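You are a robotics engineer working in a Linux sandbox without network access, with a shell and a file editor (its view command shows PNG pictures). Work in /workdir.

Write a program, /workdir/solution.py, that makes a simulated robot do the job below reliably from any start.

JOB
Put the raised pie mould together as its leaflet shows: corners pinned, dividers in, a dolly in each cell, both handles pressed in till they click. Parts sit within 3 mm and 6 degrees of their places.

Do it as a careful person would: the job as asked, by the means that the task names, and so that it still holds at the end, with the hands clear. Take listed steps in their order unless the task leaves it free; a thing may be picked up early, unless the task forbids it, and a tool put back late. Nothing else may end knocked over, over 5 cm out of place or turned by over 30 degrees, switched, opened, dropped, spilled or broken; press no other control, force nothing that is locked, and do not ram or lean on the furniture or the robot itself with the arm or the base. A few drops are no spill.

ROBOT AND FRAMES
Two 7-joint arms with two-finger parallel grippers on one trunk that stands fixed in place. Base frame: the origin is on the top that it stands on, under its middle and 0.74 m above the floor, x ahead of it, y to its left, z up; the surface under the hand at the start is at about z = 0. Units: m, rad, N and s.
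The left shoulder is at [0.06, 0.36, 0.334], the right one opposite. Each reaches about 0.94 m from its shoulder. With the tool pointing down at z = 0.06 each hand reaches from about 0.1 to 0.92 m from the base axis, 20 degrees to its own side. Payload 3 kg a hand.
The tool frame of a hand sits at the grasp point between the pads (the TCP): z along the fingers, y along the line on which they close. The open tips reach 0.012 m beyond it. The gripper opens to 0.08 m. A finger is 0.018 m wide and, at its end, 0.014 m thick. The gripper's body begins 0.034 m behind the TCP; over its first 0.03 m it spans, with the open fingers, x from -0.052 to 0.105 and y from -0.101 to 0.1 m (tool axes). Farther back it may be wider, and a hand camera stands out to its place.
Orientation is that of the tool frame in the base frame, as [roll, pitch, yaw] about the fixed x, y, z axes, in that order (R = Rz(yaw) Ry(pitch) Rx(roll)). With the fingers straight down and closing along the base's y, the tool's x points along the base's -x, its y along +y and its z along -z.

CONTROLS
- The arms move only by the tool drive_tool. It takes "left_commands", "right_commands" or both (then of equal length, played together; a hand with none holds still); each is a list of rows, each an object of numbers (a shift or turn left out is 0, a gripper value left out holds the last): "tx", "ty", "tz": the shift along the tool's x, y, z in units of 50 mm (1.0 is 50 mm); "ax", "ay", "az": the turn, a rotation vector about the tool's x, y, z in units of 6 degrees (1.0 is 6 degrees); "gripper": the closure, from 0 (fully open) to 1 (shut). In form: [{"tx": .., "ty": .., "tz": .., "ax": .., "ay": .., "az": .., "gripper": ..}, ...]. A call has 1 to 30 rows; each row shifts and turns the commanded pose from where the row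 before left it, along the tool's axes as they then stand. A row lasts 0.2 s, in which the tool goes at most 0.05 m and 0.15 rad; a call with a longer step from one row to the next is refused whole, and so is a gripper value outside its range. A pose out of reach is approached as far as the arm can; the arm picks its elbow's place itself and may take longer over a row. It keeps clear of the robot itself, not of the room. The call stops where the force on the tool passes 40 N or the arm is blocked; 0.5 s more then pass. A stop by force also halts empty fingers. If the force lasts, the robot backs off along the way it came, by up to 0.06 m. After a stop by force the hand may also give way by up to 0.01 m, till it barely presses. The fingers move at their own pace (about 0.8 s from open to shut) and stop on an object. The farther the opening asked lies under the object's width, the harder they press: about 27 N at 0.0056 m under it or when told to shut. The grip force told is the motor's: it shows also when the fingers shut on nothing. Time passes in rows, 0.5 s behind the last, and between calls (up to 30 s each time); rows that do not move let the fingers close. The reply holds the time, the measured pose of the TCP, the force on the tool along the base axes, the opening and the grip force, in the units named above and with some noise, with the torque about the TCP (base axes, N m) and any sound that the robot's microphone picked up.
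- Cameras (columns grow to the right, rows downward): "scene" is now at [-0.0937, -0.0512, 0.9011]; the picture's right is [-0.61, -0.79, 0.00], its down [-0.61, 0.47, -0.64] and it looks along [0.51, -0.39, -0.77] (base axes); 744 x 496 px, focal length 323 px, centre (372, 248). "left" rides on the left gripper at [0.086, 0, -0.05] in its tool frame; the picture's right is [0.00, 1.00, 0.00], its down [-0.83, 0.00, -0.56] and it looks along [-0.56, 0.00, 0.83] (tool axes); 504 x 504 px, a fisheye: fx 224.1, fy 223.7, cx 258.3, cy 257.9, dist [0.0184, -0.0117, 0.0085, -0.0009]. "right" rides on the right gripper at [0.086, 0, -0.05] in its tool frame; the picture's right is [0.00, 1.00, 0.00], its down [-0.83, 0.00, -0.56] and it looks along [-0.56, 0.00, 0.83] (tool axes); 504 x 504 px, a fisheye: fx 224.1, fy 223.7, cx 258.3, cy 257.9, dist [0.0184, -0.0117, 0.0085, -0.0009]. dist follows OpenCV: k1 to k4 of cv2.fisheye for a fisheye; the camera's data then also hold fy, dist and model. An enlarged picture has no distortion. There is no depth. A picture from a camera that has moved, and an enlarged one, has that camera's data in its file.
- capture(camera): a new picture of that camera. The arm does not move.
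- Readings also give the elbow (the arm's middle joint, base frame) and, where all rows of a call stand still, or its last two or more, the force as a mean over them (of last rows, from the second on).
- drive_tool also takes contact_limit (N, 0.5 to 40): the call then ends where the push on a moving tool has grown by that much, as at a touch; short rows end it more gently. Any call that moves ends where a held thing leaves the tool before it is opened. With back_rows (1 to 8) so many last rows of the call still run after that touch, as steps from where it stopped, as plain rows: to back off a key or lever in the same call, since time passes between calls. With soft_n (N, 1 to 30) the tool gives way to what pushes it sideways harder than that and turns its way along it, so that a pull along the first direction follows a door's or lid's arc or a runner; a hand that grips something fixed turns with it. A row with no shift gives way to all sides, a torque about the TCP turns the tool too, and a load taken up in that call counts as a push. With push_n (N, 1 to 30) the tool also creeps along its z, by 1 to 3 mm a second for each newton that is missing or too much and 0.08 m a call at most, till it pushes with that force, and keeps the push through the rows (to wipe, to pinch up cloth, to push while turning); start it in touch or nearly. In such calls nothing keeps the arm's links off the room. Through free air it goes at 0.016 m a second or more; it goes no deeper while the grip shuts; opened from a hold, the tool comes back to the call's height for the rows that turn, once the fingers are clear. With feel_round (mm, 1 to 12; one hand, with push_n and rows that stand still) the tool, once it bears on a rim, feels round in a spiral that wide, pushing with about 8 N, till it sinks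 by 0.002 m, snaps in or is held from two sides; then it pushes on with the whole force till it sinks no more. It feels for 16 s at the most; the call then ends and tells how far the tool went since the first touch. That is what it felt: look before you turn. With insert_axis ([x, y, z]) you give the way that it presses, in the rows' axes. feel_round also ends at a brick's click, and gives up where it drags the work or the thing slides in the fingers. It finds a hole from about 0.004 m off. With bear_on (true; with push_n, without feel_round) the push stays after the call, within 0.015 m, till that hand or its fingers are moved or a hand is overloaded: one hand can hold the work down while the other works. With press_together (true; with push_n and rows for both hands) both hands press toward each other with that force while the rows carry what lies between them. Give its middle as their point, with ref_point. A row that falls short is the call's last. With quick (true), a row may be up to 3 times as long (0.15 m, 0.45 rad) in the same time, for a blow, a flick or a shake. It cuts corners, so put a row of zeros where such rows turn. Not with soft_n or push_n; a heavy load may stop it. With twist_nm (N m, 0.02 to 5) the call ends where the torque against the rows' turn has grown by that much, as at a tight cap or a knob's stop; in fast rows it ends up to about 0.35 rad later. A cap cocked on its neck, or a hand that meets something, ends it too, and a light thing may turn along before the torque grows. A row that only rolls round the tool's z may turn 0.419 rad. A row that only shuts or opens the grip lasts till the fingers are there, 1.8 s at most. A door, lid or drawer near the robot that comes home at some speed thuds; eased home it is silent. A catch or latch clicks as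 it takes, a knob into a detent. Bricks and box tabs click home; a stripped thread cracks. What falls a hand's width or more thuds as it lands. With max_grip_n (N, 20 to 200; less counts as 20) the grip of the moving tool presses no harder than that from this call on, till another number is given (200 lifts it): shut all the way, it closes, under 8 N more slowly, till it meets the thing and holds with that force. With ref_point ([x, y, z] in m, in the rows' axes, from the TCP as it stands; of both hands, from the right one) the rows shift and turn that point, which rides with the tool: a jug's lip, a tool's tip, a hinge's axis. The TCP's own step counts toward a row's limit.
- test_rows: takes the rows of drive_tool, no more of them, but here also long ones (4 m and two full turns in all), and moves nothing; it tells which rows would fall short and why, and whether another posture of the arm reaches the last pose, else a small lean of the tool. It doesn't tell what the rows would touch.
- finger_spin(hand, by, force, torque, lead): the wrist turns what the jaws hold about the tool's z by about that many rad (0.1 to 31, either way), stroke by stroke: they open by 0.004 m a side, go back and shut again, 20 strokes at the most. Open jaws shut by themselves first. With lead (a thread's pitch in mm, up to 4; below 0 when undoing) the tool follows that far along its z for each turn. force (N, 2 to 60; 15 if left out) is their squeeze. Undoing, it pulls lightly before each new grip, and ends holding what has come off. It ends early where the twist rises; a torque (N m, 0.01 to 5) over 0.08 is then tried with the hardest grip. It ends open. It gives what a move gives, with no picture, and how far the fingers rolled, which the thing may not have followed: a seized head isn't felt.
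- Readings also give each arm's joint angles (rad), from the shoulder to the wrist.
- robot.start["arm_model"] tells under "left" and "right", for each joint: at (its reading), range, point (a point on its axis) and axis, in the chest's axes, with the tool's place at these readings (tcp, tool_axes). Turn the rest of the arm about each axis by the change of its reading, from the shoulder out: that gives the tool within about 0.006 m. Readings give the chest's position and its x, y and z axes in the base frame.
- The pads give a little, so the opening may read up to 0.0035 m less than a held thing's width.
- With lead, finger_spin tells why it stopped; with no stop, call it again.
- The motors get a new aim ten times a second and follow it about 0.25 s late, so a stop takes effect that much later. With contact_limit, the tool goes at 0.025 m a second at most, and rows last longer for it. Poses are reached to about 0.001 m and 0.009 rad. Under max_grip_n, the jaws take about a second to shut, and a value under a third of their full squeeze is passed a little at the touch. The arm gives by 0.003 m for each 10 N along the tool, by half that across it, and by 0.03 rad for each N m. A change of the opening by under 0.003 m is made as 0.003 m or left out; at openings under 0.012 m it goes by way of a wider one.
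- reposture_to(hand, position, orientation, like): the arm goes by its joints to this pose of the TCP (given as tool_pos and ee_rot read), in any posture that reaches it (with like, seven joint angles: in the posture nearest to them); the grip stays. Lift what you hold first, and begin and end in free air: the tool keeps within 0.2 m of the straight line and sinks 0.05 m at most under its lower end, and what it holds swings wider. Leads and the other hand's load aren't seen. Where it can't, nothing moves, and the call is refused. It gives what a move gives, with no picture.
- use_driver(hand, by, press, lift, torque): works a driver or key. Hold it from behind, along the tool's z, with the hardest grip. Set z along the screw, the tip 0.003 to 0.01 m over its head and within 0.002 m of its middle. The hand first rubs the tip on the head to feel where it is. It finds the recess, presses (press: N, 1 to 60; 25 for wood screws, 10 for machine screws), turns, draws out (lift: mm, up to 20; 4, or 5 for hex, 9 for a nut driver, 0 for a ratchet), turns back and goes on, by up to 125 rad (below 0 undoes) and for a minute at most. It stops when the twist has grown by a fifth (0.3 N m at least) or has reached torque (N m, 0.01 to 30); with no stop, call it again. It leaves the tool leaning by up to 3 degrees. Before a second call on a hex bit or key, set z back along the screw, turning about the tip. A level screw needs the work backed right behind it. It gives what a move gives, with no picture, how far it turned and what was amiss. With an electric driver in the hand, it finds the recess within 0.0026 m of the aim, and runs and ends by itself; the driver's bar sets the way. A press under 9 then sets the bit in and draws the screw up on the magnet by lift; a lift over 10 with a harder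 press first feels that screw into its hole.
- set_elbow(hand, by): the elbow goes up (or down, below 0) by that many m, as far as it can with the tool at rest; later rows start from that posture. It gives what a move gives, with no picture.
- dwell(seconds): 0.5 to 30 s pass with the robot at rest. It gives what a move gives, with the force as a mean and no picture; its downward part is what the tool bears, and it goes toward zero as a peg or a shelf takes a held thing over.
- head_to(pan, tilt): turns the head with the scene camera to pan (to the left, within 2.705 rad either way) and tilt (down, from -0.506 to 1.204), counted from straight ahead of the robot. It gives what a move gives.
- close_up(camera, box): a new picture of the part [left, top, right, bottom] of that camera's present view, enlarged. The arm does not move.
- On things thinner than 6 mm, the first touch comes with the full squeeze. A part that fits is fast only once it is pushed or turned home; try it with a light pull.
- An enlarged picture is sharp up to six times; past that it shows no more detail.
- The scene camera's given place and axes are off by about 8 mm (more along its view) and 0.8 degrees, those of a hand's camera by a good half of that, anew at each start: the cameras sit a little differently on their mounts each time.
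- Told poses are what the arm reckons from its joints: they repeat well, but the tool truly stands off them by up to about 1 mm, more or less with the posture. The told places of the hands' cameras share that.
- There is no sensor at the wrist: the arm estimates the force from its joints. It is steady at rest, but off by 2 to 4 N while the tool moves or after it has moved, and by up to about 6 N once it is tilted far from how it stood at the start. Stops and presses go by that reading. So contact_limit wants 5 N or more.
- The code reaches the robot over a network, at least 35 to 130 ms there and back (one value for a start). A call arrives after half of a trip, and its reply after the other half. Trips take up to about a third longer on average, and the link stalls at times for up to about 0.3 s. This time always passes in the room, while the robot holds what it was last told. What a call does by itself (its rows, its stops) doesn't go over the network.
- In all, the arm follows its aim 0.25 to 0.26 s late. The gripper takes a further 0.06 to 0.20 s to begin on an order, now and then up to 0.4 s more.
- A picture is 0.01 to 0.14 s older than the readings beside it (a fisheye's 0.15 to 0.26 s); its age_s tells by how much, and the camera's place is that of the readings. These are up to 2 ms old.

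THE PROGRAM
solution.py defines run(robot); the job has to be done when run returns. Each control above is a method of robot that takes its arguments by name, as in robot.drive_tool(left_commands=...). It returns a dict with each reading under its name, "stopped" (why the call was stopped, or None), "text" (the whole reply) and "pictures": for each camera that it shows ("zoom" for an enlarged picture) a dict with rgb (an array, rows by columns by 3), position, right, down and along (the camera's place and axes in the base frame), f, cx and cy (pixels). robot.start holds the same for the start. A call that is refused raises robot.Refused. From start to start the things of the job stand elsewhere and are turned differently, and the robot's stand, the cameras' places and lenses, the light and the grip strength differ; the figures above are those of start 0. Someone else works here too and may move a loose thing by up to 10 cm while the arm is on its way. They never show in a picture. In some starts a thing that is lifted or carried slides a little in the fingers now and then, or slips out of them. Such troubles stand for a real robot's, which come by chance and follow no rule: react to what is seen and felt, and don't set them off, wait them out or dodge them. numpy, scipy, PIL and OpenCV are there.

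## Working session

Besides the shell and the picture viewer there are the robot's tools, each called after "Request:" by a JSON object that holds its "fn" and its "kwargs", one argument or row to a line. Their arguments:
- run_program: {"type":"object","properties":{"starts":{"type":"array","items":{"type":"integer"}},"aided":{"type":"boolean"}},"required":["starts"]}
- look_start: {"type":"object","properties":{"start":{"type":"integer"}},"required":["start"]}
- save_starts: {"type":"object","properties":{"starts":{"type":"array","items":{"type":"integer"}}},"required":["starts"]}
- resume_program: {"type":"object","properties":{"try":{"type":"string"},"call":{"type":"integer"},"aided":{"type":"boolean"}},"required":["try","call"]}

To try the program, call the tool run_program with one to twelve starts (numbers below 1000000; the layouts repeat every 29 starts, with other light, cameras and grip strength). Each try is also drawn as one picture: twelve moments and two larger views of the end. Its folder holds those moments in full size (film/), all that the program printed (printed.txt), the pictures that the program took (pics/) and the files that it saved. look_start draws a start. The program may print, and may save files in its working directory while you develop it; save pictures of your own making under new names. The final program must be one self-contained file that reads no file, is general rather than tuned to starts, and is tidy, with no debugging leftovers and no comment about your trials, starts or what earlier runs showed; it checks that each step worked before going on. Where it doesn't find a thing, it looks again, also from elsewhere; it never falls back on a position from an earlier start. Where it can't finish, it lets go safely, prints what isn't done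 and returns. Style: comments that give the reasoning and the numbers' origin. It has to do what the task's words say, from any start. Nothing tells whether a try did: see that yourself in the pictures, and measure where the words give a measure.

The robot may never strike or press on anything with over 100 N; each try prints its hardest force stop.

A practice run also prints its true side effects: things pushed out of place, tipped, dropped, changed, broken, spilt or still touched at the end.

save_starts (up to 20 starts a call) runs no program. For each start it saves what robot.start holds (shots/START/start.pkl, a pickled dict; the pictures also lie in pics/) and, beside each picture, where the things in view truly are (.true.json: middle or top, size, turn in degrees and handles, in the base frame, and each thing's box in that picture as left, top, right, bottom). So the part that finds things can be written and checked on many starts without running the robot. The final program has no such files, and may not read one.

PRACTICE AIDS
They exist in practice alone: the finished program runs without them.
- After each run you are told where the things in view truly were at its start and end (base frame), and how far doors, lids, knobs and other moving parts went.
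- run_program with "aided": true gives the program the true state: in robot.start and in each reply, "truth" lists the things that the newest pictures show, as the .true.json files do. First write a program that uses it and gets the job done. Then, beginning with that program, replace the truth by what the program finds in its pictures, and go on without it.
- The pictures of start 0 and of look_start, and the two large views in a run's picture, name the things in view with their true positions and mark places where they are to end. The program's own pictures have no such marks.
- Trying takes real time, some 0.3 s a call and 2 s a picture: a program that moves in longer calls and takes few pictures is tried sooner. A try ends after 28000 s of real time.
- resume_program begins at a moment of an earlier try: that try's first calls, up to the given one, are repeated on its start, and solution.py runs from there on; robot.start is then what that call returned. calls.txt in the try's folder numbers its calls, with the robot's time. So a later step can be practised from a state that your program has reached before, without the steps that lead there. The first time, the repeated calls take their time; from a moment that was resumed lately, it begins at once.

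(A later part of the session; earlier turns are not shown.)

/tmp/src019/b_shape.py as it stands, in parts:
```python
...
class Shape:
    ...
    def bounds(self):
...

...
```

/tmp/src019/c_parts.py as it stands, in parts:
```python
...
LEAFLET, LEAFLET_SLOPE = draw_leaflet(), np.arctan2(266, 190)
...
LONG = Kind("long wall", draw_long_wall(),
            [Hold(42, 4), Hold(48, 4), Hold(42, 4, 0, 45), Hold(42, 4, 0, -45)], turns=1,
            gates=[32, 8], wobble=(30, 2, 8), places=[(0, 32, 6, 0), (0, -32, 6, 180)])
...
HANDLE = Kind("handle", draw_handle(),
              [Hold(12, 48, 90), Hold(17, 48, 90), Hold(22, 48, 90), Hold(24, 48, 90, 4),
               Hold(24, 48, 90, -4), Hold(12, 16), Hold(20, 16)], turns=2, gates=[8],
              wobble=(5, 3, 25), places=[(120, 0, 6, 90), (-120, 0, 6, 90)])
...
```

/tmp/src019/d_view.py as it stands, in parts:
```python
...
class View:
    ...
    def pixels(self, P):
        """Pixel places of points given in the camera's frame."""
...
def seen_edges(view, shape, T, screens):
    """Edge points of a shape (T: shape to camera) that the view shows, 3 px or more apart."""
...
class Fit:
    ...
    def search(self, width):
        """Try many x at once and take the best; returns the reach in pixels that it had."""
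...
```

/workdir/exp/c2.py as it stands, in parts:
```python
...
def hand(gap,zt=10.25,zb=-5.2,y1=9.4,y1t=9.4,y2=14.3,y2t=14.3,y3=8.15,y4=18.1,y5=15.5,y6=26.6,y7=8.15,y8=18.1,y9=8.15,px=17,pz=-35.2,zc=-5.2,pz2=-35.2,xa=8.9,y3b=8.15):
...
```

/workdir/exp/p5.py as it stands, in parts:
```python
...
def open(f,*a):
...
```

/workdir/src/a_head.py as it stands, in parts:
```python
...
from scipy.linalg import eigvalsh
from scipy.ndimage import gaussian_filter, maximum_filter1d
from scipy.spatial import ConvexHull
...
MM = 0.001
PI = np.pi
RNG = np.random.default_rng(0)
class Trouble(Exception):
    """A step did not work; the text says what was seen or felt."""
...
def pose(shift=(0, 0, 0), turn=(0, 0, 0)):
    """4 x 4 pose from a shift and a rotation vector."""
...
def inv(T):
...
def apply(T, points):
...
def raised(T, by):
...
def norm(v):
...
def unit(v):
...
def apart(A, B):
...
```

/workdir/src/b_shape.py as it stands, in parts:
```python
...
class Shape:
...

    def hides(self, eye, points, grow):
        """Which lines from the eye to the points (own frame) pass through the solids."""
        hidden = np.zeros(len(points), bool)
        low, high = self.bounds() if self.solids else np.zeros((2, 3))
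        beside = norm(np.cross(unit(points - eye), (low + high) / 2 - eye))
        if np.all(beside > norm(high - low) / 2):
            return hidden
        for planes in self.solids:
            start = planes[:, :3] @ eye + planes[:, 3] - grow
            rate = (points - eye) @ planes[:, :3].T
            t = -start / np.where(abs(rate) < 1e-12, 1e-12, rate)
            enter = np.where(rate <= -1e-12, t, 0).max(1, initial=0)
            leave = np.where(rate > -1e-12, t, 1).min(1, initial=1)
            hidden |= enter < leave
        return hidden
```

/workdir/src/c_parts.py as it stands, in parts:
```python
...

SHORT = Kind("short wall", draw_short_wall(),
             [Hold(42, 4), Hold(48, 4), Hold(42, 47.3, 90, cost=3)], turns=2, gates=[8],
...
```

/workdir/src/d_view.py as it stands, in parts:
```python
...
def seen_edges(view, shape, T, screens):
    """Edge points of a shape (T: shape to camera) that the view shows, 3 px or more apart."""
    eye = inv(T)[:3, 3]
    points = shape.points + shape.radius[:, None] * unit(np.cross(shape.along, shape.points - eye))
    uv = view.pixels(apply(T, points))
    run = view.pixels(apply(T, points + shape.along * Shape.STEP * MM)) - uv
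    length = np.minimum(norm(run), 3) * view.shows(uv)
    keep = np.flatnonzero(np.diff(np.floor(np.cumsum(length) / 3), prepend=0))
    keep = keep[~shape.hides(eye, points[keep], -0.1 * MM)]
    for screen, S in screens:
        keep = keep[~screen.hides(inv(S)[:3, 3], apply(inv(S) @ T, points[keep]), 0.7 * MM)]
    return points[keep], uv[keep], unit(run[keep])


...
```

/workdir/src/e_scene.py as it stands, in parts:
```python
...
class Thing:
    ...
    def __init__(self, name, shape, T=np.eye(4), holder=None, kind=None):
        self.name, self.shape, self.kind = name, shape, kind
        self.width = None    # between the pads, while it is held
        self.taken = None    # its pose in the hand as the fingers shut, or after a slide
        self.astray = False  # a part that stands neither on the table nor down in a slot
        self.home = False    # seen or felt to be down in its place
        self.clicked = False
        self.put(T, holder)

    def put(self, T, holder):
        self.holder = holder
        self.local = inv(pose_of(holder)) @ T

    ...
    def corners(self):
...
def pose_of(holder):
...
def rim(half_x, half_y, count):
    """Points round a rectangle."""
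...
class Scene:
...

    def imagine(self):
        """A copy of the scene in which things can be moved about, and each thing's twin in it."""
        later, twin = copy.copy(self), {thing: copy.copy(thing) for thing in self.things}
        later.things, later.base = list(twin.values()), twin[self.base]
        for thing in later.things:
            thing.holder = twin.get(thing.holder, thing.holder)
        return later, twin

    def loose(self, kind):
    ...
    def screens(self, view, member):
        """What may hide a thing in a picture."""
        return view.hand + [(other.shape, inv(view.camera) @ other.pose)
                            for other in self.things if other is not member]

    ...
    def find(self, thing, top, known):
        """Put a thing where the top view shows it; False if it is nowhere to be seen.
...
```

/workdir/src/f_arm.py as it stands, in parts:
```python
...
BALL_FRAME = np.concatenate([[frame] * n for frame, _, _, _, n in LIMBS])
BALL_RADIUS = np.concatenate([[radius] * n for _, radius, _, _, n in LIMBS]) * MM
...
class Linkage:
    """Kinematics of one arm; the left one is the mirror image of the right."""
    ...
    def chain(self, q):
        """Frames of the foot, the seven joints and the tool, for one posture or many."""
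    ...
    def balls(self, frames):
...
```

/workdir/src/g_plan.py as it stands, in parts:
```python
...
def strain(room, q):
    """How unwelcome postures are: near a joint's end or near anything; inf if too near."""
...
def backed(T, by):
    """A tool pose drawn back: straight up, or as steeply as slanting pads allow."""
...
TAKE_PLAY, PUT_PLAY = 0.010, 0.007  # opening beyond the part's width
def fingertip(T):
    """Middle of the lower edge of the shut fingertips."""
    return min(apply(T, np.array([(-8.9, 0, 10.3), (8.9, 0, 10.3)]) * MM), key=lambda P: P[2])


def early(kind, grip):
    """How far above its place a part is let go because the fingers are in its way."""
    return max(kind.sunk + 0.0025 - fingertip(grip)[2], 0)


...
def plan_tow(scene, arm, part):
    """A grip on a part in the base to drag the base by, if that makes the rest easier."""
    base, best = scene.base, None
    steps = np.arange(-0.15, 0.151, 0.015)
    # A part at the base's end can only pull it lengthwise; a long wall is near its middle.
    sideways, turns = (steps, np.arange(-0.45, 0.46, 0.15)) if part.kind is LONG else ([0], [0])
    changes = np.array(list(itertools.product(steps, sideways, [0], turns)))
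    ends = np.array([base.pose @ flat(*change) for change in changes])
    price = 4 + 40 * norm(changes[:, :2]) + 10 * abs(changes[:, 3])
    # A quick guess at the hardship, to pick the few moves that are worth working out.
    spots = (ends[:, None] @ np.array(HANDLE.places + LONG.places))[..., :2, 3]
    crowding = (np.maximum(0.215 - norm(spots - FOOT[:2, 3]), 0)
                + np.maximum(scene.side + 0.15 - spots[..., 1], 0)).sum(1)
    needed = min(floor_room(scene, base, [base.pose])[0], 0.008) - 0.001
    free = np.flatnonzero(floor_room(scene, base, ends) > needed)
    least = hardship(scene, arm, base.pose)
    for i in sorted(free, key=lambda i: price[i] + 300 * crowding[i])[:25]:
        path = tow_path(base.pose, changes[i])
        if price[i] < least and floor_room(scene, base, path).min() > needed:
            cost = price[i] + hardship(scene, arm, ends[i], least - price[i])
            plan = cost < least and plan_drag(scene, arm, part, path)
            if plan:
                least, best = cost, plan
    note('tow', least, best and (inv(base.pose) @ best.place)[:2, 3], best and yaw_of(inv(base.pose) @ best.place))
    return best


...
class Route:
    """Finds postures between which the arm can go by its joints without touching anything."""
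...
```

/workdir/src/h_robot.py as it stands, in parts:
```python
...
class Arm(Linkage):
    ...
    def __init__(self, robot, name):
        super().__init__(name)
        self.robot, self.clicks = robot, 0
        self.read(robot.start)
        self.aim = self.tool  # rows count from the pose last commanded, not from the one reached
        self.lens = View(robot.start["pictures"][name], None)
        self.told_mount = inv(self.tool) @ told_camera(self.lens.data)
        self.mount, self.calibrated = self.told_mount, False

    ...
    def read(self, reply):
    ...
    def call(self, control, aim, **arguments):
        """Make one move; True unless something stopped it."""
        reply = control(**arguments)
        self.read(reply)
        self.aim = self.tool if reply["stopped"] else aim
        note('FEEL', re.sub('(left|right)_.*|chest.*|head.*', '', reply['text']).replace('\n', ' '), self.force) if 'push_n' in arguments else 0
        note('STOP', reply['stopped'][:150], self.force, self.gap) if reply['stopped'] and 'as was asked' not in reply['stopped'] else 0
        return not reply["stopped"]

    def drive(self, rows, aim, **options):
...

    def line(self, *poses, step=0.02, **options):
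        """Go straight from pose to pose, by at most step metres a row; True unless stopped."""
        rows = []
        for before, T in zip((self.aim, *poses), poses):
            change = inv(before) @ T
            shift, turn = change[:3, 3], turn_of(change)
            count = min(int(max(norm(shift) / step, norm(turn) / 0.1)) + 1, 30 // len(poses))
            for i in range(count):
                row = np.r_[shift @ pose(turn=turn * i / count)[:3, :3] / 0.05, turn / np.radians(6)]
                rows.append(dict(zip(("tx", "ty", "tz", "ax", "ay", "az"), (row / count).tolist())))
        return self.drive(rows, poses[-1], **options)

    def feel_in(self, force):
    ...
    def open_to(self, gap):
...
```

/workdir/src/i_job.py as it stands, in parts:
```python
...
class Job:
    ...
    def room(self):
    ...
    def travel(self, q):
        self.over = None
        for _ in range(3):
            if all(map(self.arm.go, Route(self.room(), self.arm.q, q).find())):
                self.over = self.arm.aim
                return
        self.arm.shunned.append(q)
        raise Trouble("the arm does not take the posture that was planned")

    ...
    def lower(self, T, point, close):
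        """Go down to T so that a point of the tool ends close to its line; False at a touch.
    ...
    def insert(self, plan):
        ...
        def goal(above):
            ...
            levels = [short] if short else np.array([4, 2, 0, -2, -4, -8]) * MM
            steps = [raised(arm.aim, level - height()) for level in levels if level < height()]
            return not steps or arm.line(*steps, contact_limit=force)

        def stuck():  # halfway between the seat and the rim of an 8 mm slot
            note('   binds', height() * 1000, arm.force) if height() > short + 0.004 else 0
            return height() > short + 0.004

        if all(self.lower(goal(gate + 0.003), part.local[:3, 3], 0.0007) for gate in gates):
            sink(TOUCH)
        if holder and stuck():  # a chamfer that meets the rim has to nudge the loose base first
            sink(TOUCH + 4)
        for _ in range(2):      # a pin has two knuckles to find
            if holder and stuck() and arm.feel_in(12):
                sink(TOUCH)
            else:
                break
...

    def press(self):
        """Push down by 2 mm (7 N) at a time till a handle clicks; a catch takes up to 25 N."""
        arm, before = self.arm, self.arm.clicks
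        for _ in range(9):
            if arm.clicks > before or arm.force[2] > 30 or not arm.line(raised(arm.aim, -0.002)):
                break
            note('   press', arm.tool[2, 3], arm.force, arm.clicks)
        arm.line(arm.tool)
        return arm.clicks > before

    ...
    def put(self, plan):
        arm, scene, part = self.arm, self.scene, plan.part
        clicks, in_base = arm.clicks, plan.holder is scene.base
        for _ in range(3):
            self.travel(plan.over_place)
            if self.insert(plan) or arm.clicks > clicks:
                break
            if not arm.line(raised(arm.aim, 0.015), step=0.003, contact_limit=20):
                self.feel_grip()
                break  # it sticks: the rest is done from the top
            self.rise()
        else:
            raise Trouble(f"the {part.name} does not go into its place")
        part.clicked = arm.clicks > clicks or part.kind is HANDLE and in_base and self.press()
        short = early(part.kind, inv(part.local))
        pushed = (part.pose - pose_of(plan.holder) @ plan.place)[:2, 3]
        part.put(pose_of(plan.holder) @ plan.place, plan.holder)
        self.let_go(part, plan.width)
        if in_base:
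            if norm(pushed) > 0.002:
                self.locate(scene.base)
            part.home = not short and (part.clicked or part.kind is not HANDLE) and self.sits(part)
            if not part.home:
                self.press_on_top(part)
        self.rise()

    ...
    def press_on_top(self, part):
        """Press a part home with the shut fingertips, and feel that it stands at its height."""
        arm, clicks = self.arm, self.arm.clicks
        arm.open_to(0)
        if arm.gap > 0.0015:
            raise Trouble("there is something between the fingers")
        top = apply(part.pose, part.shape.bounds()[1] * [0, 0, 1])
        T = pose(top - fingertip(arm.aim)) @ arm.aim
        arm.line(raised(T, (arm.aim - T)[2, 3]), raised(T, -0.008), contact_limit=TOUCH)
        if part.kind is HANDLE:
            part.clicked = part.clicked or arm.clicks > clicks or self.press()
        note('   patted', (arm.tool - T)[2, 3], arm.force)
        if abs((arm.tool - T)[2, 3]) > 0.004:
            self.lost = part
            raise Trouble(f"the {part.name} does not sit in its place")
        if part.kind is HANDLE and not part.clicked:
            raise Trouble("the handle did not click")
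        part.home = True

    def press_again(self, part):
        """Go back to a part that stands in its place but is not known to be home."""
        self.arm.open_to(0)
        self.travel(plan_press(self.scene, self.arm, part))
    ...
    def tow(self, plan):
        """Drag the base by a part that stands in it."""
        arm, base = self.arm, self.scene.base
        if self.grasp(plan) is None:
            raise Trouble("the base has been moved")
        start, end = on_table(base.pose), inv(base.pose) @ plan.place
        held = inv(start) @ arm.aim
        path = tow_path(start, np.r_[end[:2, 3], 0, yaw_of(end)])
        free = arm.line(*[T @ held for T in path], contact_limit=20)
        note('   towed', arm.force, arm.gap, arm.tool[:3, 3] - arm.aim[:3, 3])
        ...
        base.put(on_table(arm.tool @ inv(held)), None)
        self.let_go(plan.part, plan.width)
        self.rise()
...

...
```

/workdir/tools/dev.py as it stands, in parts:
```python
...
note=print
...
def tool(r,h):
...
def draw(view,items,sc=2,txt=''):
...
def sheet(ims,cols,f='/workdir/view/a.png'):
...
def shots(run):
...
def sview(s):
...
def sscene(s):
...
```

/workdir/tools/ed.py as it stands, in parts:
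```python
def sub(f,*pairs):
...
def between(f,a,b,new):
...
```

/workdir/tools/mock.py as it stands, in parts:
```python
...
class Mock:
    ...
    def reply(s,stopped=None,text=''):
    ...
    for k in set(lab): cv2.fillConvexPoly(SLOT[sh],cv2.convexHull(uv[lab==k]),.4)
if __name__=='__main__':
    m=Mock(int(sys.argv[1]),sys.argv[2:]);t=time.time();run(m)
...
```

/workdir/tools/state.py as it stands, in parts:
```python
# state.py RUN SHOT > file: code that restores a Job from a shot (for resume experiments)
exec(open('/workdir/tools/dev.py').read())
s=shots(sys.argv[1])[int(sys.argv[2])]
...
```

```bash
cd /workdir && cat > /tmp/e3.py <<'E'
exec(open('/workdir/tools/ed.py').read())
sub('h_robot.py','''        self.aim = self.tool if reply["stopped"] else aim
''','''        note('   stop at', (inv(aim) @ self.tool)[:3, 3] * 1000) if aim is not None and 'blocked' in (reply['stopped'] or '') else 0
        self.aim = self.tool if reply["stopped"] else aim
        self.stop = reply["stopped"] or ""
''','''        self.robot, self.clicks = robot, 0
''','''        self.robot, self.clicks, self.stop = robot, 0, ""
''','''    def line(self, *poses, step=0.02, **options):''','''    def line(self, *poses, step=0.02, tries=3, **options):''',
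'''        return self.drive(rows, poses[-1], **options)
''','''        if self.drive(rows, poses[-1], **options):
            return True
        # Joints that stick in a slow move count as blocked.  Go on unless a limb is named:
        # what the hand meets is felt as a force.
        stalled = re.search(r"blocked(;| \\(hand on)", self.stop) and norm(self.force) < 5
        if stalled and "contact_limit" in options and tries > 1:
            return self.line(poses[-1], step=step, tries=tries - 1, **options)
        return False
''')
sub('i_job.py','''        for _ in range(3):
            if all(map(self.arm.go, Route(self.room(), self.arm.q, q).find())):
                self.over = self.arm.aim
                return
        self.arm.shunned.append(q)
''','''        arm, room = self.arm, self.room()
        for _ in range(3):
            exact = all(map(arm.go, Route(room, arm.q, q).find()))
            there = np.allclose(arm.aim, arm.chain(q)[8])
            if exact or there and np.isfinite(strain(room, arm.q[None])[0]):
                self.over = arm.aim
                return
        arm.shunned.append(q)
''')
between('i_job.py','        def stuck():','        if all(self.lower(goal(gate','''        def stuck():
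            """On a rim.  A part that binds deep down is left in, or it would lift a wall out."""
            note('   binds', height() * 1000, arm.force) if height() > short + 0.004 else 0
            return height() > min(gates[-1] / 2, 0.025)

''')
between('i_job.py','    def press(self)','    def put(self','''    def press(self, done):
        """Push down by 2 mm (7 N) at a time till done() holds; a catch takes up to 25 N."""
        arm = self.arm
        for _ in range(14):
            if done() or arm.force[2] > 30 or not arm.line(raised(arm.aim, -0.002)):
                break
            note('   press', arm.tool[2, 3], arm.force, arm.clicks)
        arm.line(arm.tool)
        return done()

    def let_go(self, top, width):
        """Open the fingers and draw their tips a centimetre above the given height."""
        arm = self.arm
        arm.open_to(width + PUT_PLAY)
        if not arm.line(backed(arm.aim, top + 0.012 - fingertip(arm.aim)[2]), step=0.008):
            raise Trouble("the fingers caught on something")

''')
sub('i_job.py','''        part.clicked = arm.clicks > clicks or part.kind is HANDLE and in_base and self.press()
        short = early(part.kind, inv(part.local))
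        pushed = (part.pose - pose_of(plan.holder) @ plan.place)[:2, 3]
        part.put(pose_of(plan.holder) @ plan.place, plan.holder)
        self.let_go(part, plan.width)
''','''        short, top = early(part.kind, inv(part.local)), part.corners()[:, 2].max()
        pushed = (part.pose - pose_of(plan.holder) @ plan.place)[:2, 3]
        if in_base and part.kind is HANDLE:
            part.clicked = self.press(lambda: arm.clicks > clicks)
        if in_base and part.kind is LONG:  # at the inner sides of their slots they wedge a divider
            arm.line(pose(0.0012 * part.pose[:3, 1]) @ arm.aim)
        part.put(pose_of(plan.holder) @ plan.place, plan.holder)
        self.let_go(top, plan.width)
''','''        if part.kind is HANDLE:
            part.clicked = part.clicked or arm.clicks > clicks or self.press()
        note('   patted', (arm.tool - T)[2, 3], arm.force)
        if abs((arm.tool - T)[2, 3]) > 0.004:
''','''        if part.kind is HANDLE and not part.clicked:
            part.clicked = self.press(lambda: arm.clicks > clicks)
        elif (arm.tool - T)[2, 3] > 0.0015:
            self.press(lambda: (arm.tool - T)[2, 3] < 0.0005)
        note('   patted', (arm.tool - T)[2, 3], arm.force)
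        if abs((arm.tool - T)[2, 3]) > 0.003:
''','self.let_go(plan.part, plan.width)','self.let_go(plan.part.corners()[:, 2].max(), plan.width)')
sub('g_plan.py','[(-8.9, 0, 10.3), (8.9, 0, 10.3)]','[(-9, 0, 11.5), (9, 0, 11.5)]','kind.sunk + 0.0025','kind.sunk + 0.0015')
E
python /tmp/e3.py
cat > src/e_stray.py <<'E'
# ----------------------------------------------------------------------- fallen parts

SIDES = unit(RNG.normal(size=(400, 3)))  # directions from which a part may be seen


@functools.cache
def outlines(shape):
    """For each of the SIDES: 40 points on the edges seen from it, their directions, their length."""
    rows = []
    for side in SIDES:
        eye = shape.middle() + 0.25 * side
        points = shape.edges_from(eye)
        length = np.cumsum(~shape.hides(eye, points, -0.1 * MM) * norm(np.cross(shape.along, side)))
        pick = np.searchsorted(length, np.linspace(0, length[-1], 42)[1:-1])
        rows.append((points[pick] - shape.middle(), shape.along[pick], length[-1]))
    return [np.array(column, np.float32) for column in zip(*rows)]


def strange_edges(scene, view, limbs, pixel):
    """The edges in a picture that no known thing explains: twice their heading, complex.

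    pixel is the size of one on the table, limbs are the middles of the arm's balls.
    """
    rows, columns = np.gradient(cv2.GaussianBlur(view.log, (0, 0), 0.8), axis=(0, 1))
    doubled = ((rows - 1j * columns) ** 2).mean(2)
    strength = abs(doubled)
    crest = strength / (cv2.dilate(strength, np.ones((5, 5))) + 1e-12)
    known, to_camera = np.zeros(strength.shape, np.uint8), inv(view.camera)

    def blank(P):
        uv = view.pixels(P[P[:, 2] > 0.01]).clip(-9999, 9999).astype(np.int32)
        if len(uv):
            cv2.fillConvexPoly(known, cv2.convexHull(uv), 1)

    for thing in scene.present():
        T = to_camera @ thing.pose
        if thing.shape is LEAFLET:  # its print is full of edges
            for x in np.arange(-0.21, 0.2, 0.03):
                strip = np.array(list(itertools.product((x, x + 0.03), (0, 0.327), [0])))
                blank(apply(T @ pose(turn=(LEAFLET_SLOPE, 0, 0)), strip))
        for uv in seen_edges(view, thing.shape, T, scene.screens(view, thing))[1]:
            cv2.circle(known, np.rint(uv).astype(int), max(round(1.5 * MM / pixel), 2), 1, -1)
    for middle, radius in zip(limbs[BALL_FRAME < 2], BALL_RADIUS):
        blank(apply(to_camera, middle + radius * SIDES))
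    for shape, T in view.hand[:2]:
        blank(apply(T, shape.corners()))
    return doubled / (strength + 0.025 ** 2) * crest * (1 - known)


class Hunt:
    """Searches pictures for a part in any pose: many guesses, of which the best breed."""

    def __init__(self, scene, part, views, limbs, pixel):
        self.scene, self.part, self.views, self.pixel = scene, part, views, pixel
        self.edges = [strange_edges(scene, view, limbs, pixel) for view in views]

    def score(self, turns, middles, blur):
        """Length of the drawn edges that lie along strange ones, less a share for the rest."""
        points, along, length = outlines(self.part.shape)
        total, width = np.zeros(len(turns)), blur / self.pixel
        for view, edges in zip(self.views, self.edges):
            field = gaussian_filter(edges, width) * width  # about 1 on a lone edge
            field = np.pad(field / np.maximum(abs(field), 1), 1)
            R = (view.camera[:3, :3].T @ turns).astype(np.float32)
            P = apply(inv(view.camera), middles).astype(np.float32)[:, None]
            side = ((-P @ R)[:, 0] @ SIDES.T.astype(np.float32)).argmax(1)
            P = points[side] @ R.swapaxes(1, 2) + P
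            uv = view.pixels(P)
            run = (view.pixels(P + MM * along[side] @ R.swapaxes(1, 2)) - uv) @ [1, 1j] + 1e-9
            u, v = np.rint(uv + 1).clip(0, np.array(field.shape[::-1]) - 1).astype(int).T
            match = (field[v, u].T * run.conj() / run).real.mean(1)
            total += (match - 0.1) * length[side] / length.max()
        return total / len(self.views)

    def guesses(self, spots, count):
        """Poses at the spots: lying on any side on what is there, or leaning on something."""
        shape = self.part.shape
        half = np.ptp(shape.corners(), axis=0) / 2
        axis = RNG.choice(3, count, p=half ** -2 / (half ** -2).sum())  # broad sides down, mostly
        angles = np.array([(0, PI / 2, 0), (PI / 2, 0, 0), (0, 0, 0)])[axis]
        turns = Rotation.from_euler("xyz", np.c_[PI * RNG.integers(2, size=count), np.zeros(count),
                                                 RNG.uniform(-PI, PI, count)])
        leaning = RNG.random(count) < 0.3
        tilts = Rotation.from_rotvec(RNG.normal(0, 0.4, (count, 3)) * leaning[:, None])
        turns = (tilts * turns * Rotation.from_rotvec(angles)).as_matrix()
        middles = spots[RNG.integers(len(spots), size=count)]
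        middles[:, 2] += abs(turns[:, 2]) @ half
        return turns, middles

    def best(self, low, high, count, spacing):
        """The likeliest poses between two corners on the table, at least `spacing` apart."""
        spots = np.c_[RNG.uniform(low, high, (20000, 2)), np.zeros(20000)]
        spots[:, 2] = self.scene.ground(spots)
        busy, size = 0, norm(np.ptp(self.part.shape.corners(), axis=0))
        for view, edges in zip(self.views, self.edges):  # only where there are strange edges
            uv = view.pixels(apply(inv(view.camera), spots + (0, 0, 0.01)))
            crowd = cv2.GaussianBlur(abs(edges), (0, 0), size / 4 / self.pixel)
            busy = busy + np.sqrt(map_coordinates(crowd, uv.T[::-1], order=0))
        spots = spots[np.argsort(-busy)[:3000]]
        turns, middles = self.guesses(spots, count)
        for blur in np.array([4, 4, 3, 3, 2, 2, 1.5, 1, 1]) * MM:
            blur = max(blur, self.pixel)
            pieces = np.array_split(np.arange(len(turns)), len(turns) // 13000 + 1)
            score = np.concatenate([self.score(turns[i], middles[i], blur) for i in pieces])
            kept = self.distinct(turns, middles, score, 1.5 * blur, 200)
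            parents = np.tile(kept, 40)
            shake = RNG.normal(size=(len(parents), 6)) * RNG.uniform(0, blur, (len(parents), 1))
            shake[:len(kept)] = 0
            turns = Rotation.from_rotvec(shake[:, 3:] * (6, 6, 2) / size).as_matrix() @ turns[parents]
            middles, score = middles[parents] + shake[:, :3], score[kept]
        poses = np.tile(np.eye(4), (len(score), 1, 1))
        poses[:, :3, :3], poses[:, :3, 3] = turns[:len(score)], middles[:len(score)]
        kept = self.distinct(turns, middles, score, spacing, 8)
        note('   hunt', self.part.name, score[kept].round(2), middles[kept[0]])
        return list(poses[kept] @ pose(-self.part.shape.middle()))

    def distinct(self, turns, middles, score, spacing, count):
        """The best guesses, leaving out those that fill nearly the same box as a better one."""
        order = np.argsort(-score)[:3000]
        half = np.ptp(self.part.shape.corners(), axis=0) / 2
        if not self.part.kind.turns:
            half[:2] = 0
        kept = []
        while len(order) and len(kept) < count:
            kept.append(order[0])
            sines = np.sqrt(abs(1 - (turns[order] * turns[order[0]]).sum(1) ** 2))
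            reversed_ = turns[order, :, 2] @ turns[order[0], :, 2] < 0
            away = norm(middles[order] - middles[order[0]])
            away += np.minimum((sines * half).max(1) / 2 + reversed_, 0.01)
            order = order[away > spacing]
        return np.array(kept)
E
cat > /tmp/e4.py <<'E'
exec(open('/workdir/tools/ed.py').read())
sub('a_head.py','gaussian_filter, maximum_filter1d','gaussian_filter, map_coordinates, maximum_filter1d')
sub('b_shape.py','''    def hides(''','''    def middle(self):
        return np.mean(self.bounds(), 0)

    def edges_from(self, eye):
        """The edge points; those of a rounded edge lie where the eye's rays graze it."""
        return self.points + self.radius[:, None] * unit(np.cross(self.along, self.points - eye))

    def hides(''')
sub('d_view.py','''    points = shape.points + shape.radius[:, None] * unit(np.cross(shape.along, shape.points - eye))
''','''    points = shape.edges_from(eye)
''')
sub('e_scene.py','''        self.astray = False ''','''        self.lost = False    # a part whose pose is only where it was last known to be
        self.astray = False ''','''    def imagine(self):''','''    def present(self):
        return [thing for thing in self.things if not thing.lost]

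    def ground(self, spots):
        """Height of what a fallen part would lie on at each of the spots."""
        height = np.zeros(len(spots))
        tops = [(holder, holder.shape.bounds()[1]) for holder in (self.base, self.rack, self.block)]
        if not self.loose(LONG):  # the rim of the mould
            tops.append((self.base, np.array([92, 34, 74]) * MM))
        for holder, corner in tops:
            height[np.all(abs(apply(inv(holder.pose), spots))[:, :2] < corner[:2], 1)] = corner[2]
        return height

    def imagine(self):''','''for other in self.things if other is not member]''','''for other in self.present() if other is not member]''')
E
python /tmp/e4.py
cat > exp/u1.py <<'E'
exec(open('/workdir/tools/dev.py').read())
def fullscene(s):
    sc=sscene(s)
    for t in sc.things:
        if t.name in('base','rack','block'): setattr(sc,t.name,t)
    return sc
L=Linkage('right')
if __name__=='__main__':
  ims=[]
  for run,i0,name in [('020_start125',8,'short wall'),('020_start122',76,'dolly'),('020_start127',67,'dolly'),('019_start95',24,'long wall'),('019_start100',26,'long wall'),('018_start96',96,'handle')]:
    S=shots(run);idx=[i for i in range(i0,min(i0+7,len(S))) if S[i]['data'].get('model')=='fisheye' and abs(S[i]['tool'][2,3]-.34)<.01][:4]
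    sc=fullscene(S[idx[-1]]);views=[sview(S[i]) for i in idx]
    c=[t for t in sc.things if t.name==name and not t.holder] or [t for t in sc.things if t.name==name and t.holder is sc.base];part=max(c,key=lambda t:t.pose[2,3]);part.lost=True;part.put(part.pose,None)
    t=time.time();h=Hunt(sc,part,views,L.balls(L.chain(S[idx[0]]['q'])),.002)
    P=h.best((-.05,sc.side),(.65,sc.left+.1),100000,.04);print(run,idx,time.time()-t)
    v=min(views,key=lambda v:apart(v.camera,P[0]))
    im=draw(v,[(part.shape,inv(v.camera)@T,[]) for T in P[:3]],1,run);e=np.repeat((abs(h.edges[views.index(v)])*255).astype(np.uint8)[...,None],3,2)
    ims.append(np.hstack([im[60:400,60:440],e[60:400,60:440]]))
  sheet(ims,2)
E
OMP_NUM_THREADS=1 python exp/u1.py
```

```text
   hunt short wall [0.11 0.1  0.09 0.08 0.08 0.08] [ 0.407 -0.726  0.02 ]
020_start125 [8, 9, 10, 14] 4.586691379547119
   hunt dolly [0.1  0.09 0.09 0.09 0.09] [0.442 0.253 0.031]
020_start122 [76, 77, 78, 82] 5.072032690048218
   hunt dolly [0.14] [ 0.231 -0.443  0.02 ]
020_start127 [67, 68, 69, 73] 3.8129265308380127
   hunt long wall [0.12 0.09] [0.393 0.067 0.032]
019_start95 [24, 25, 26, 27] 5.112802028656006
   hunt long wall [0.09 0.09 0.08] [ 0.338 -0.029  0.021]
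019_start100 [27, 28, 29, 30] 3.872096061706543
   hunt handle [0.2  0.17 0.17] [ 0.191 -0.499  0.003]
018_start96 [96, 97, 98, 102] 4.415292739868164
```

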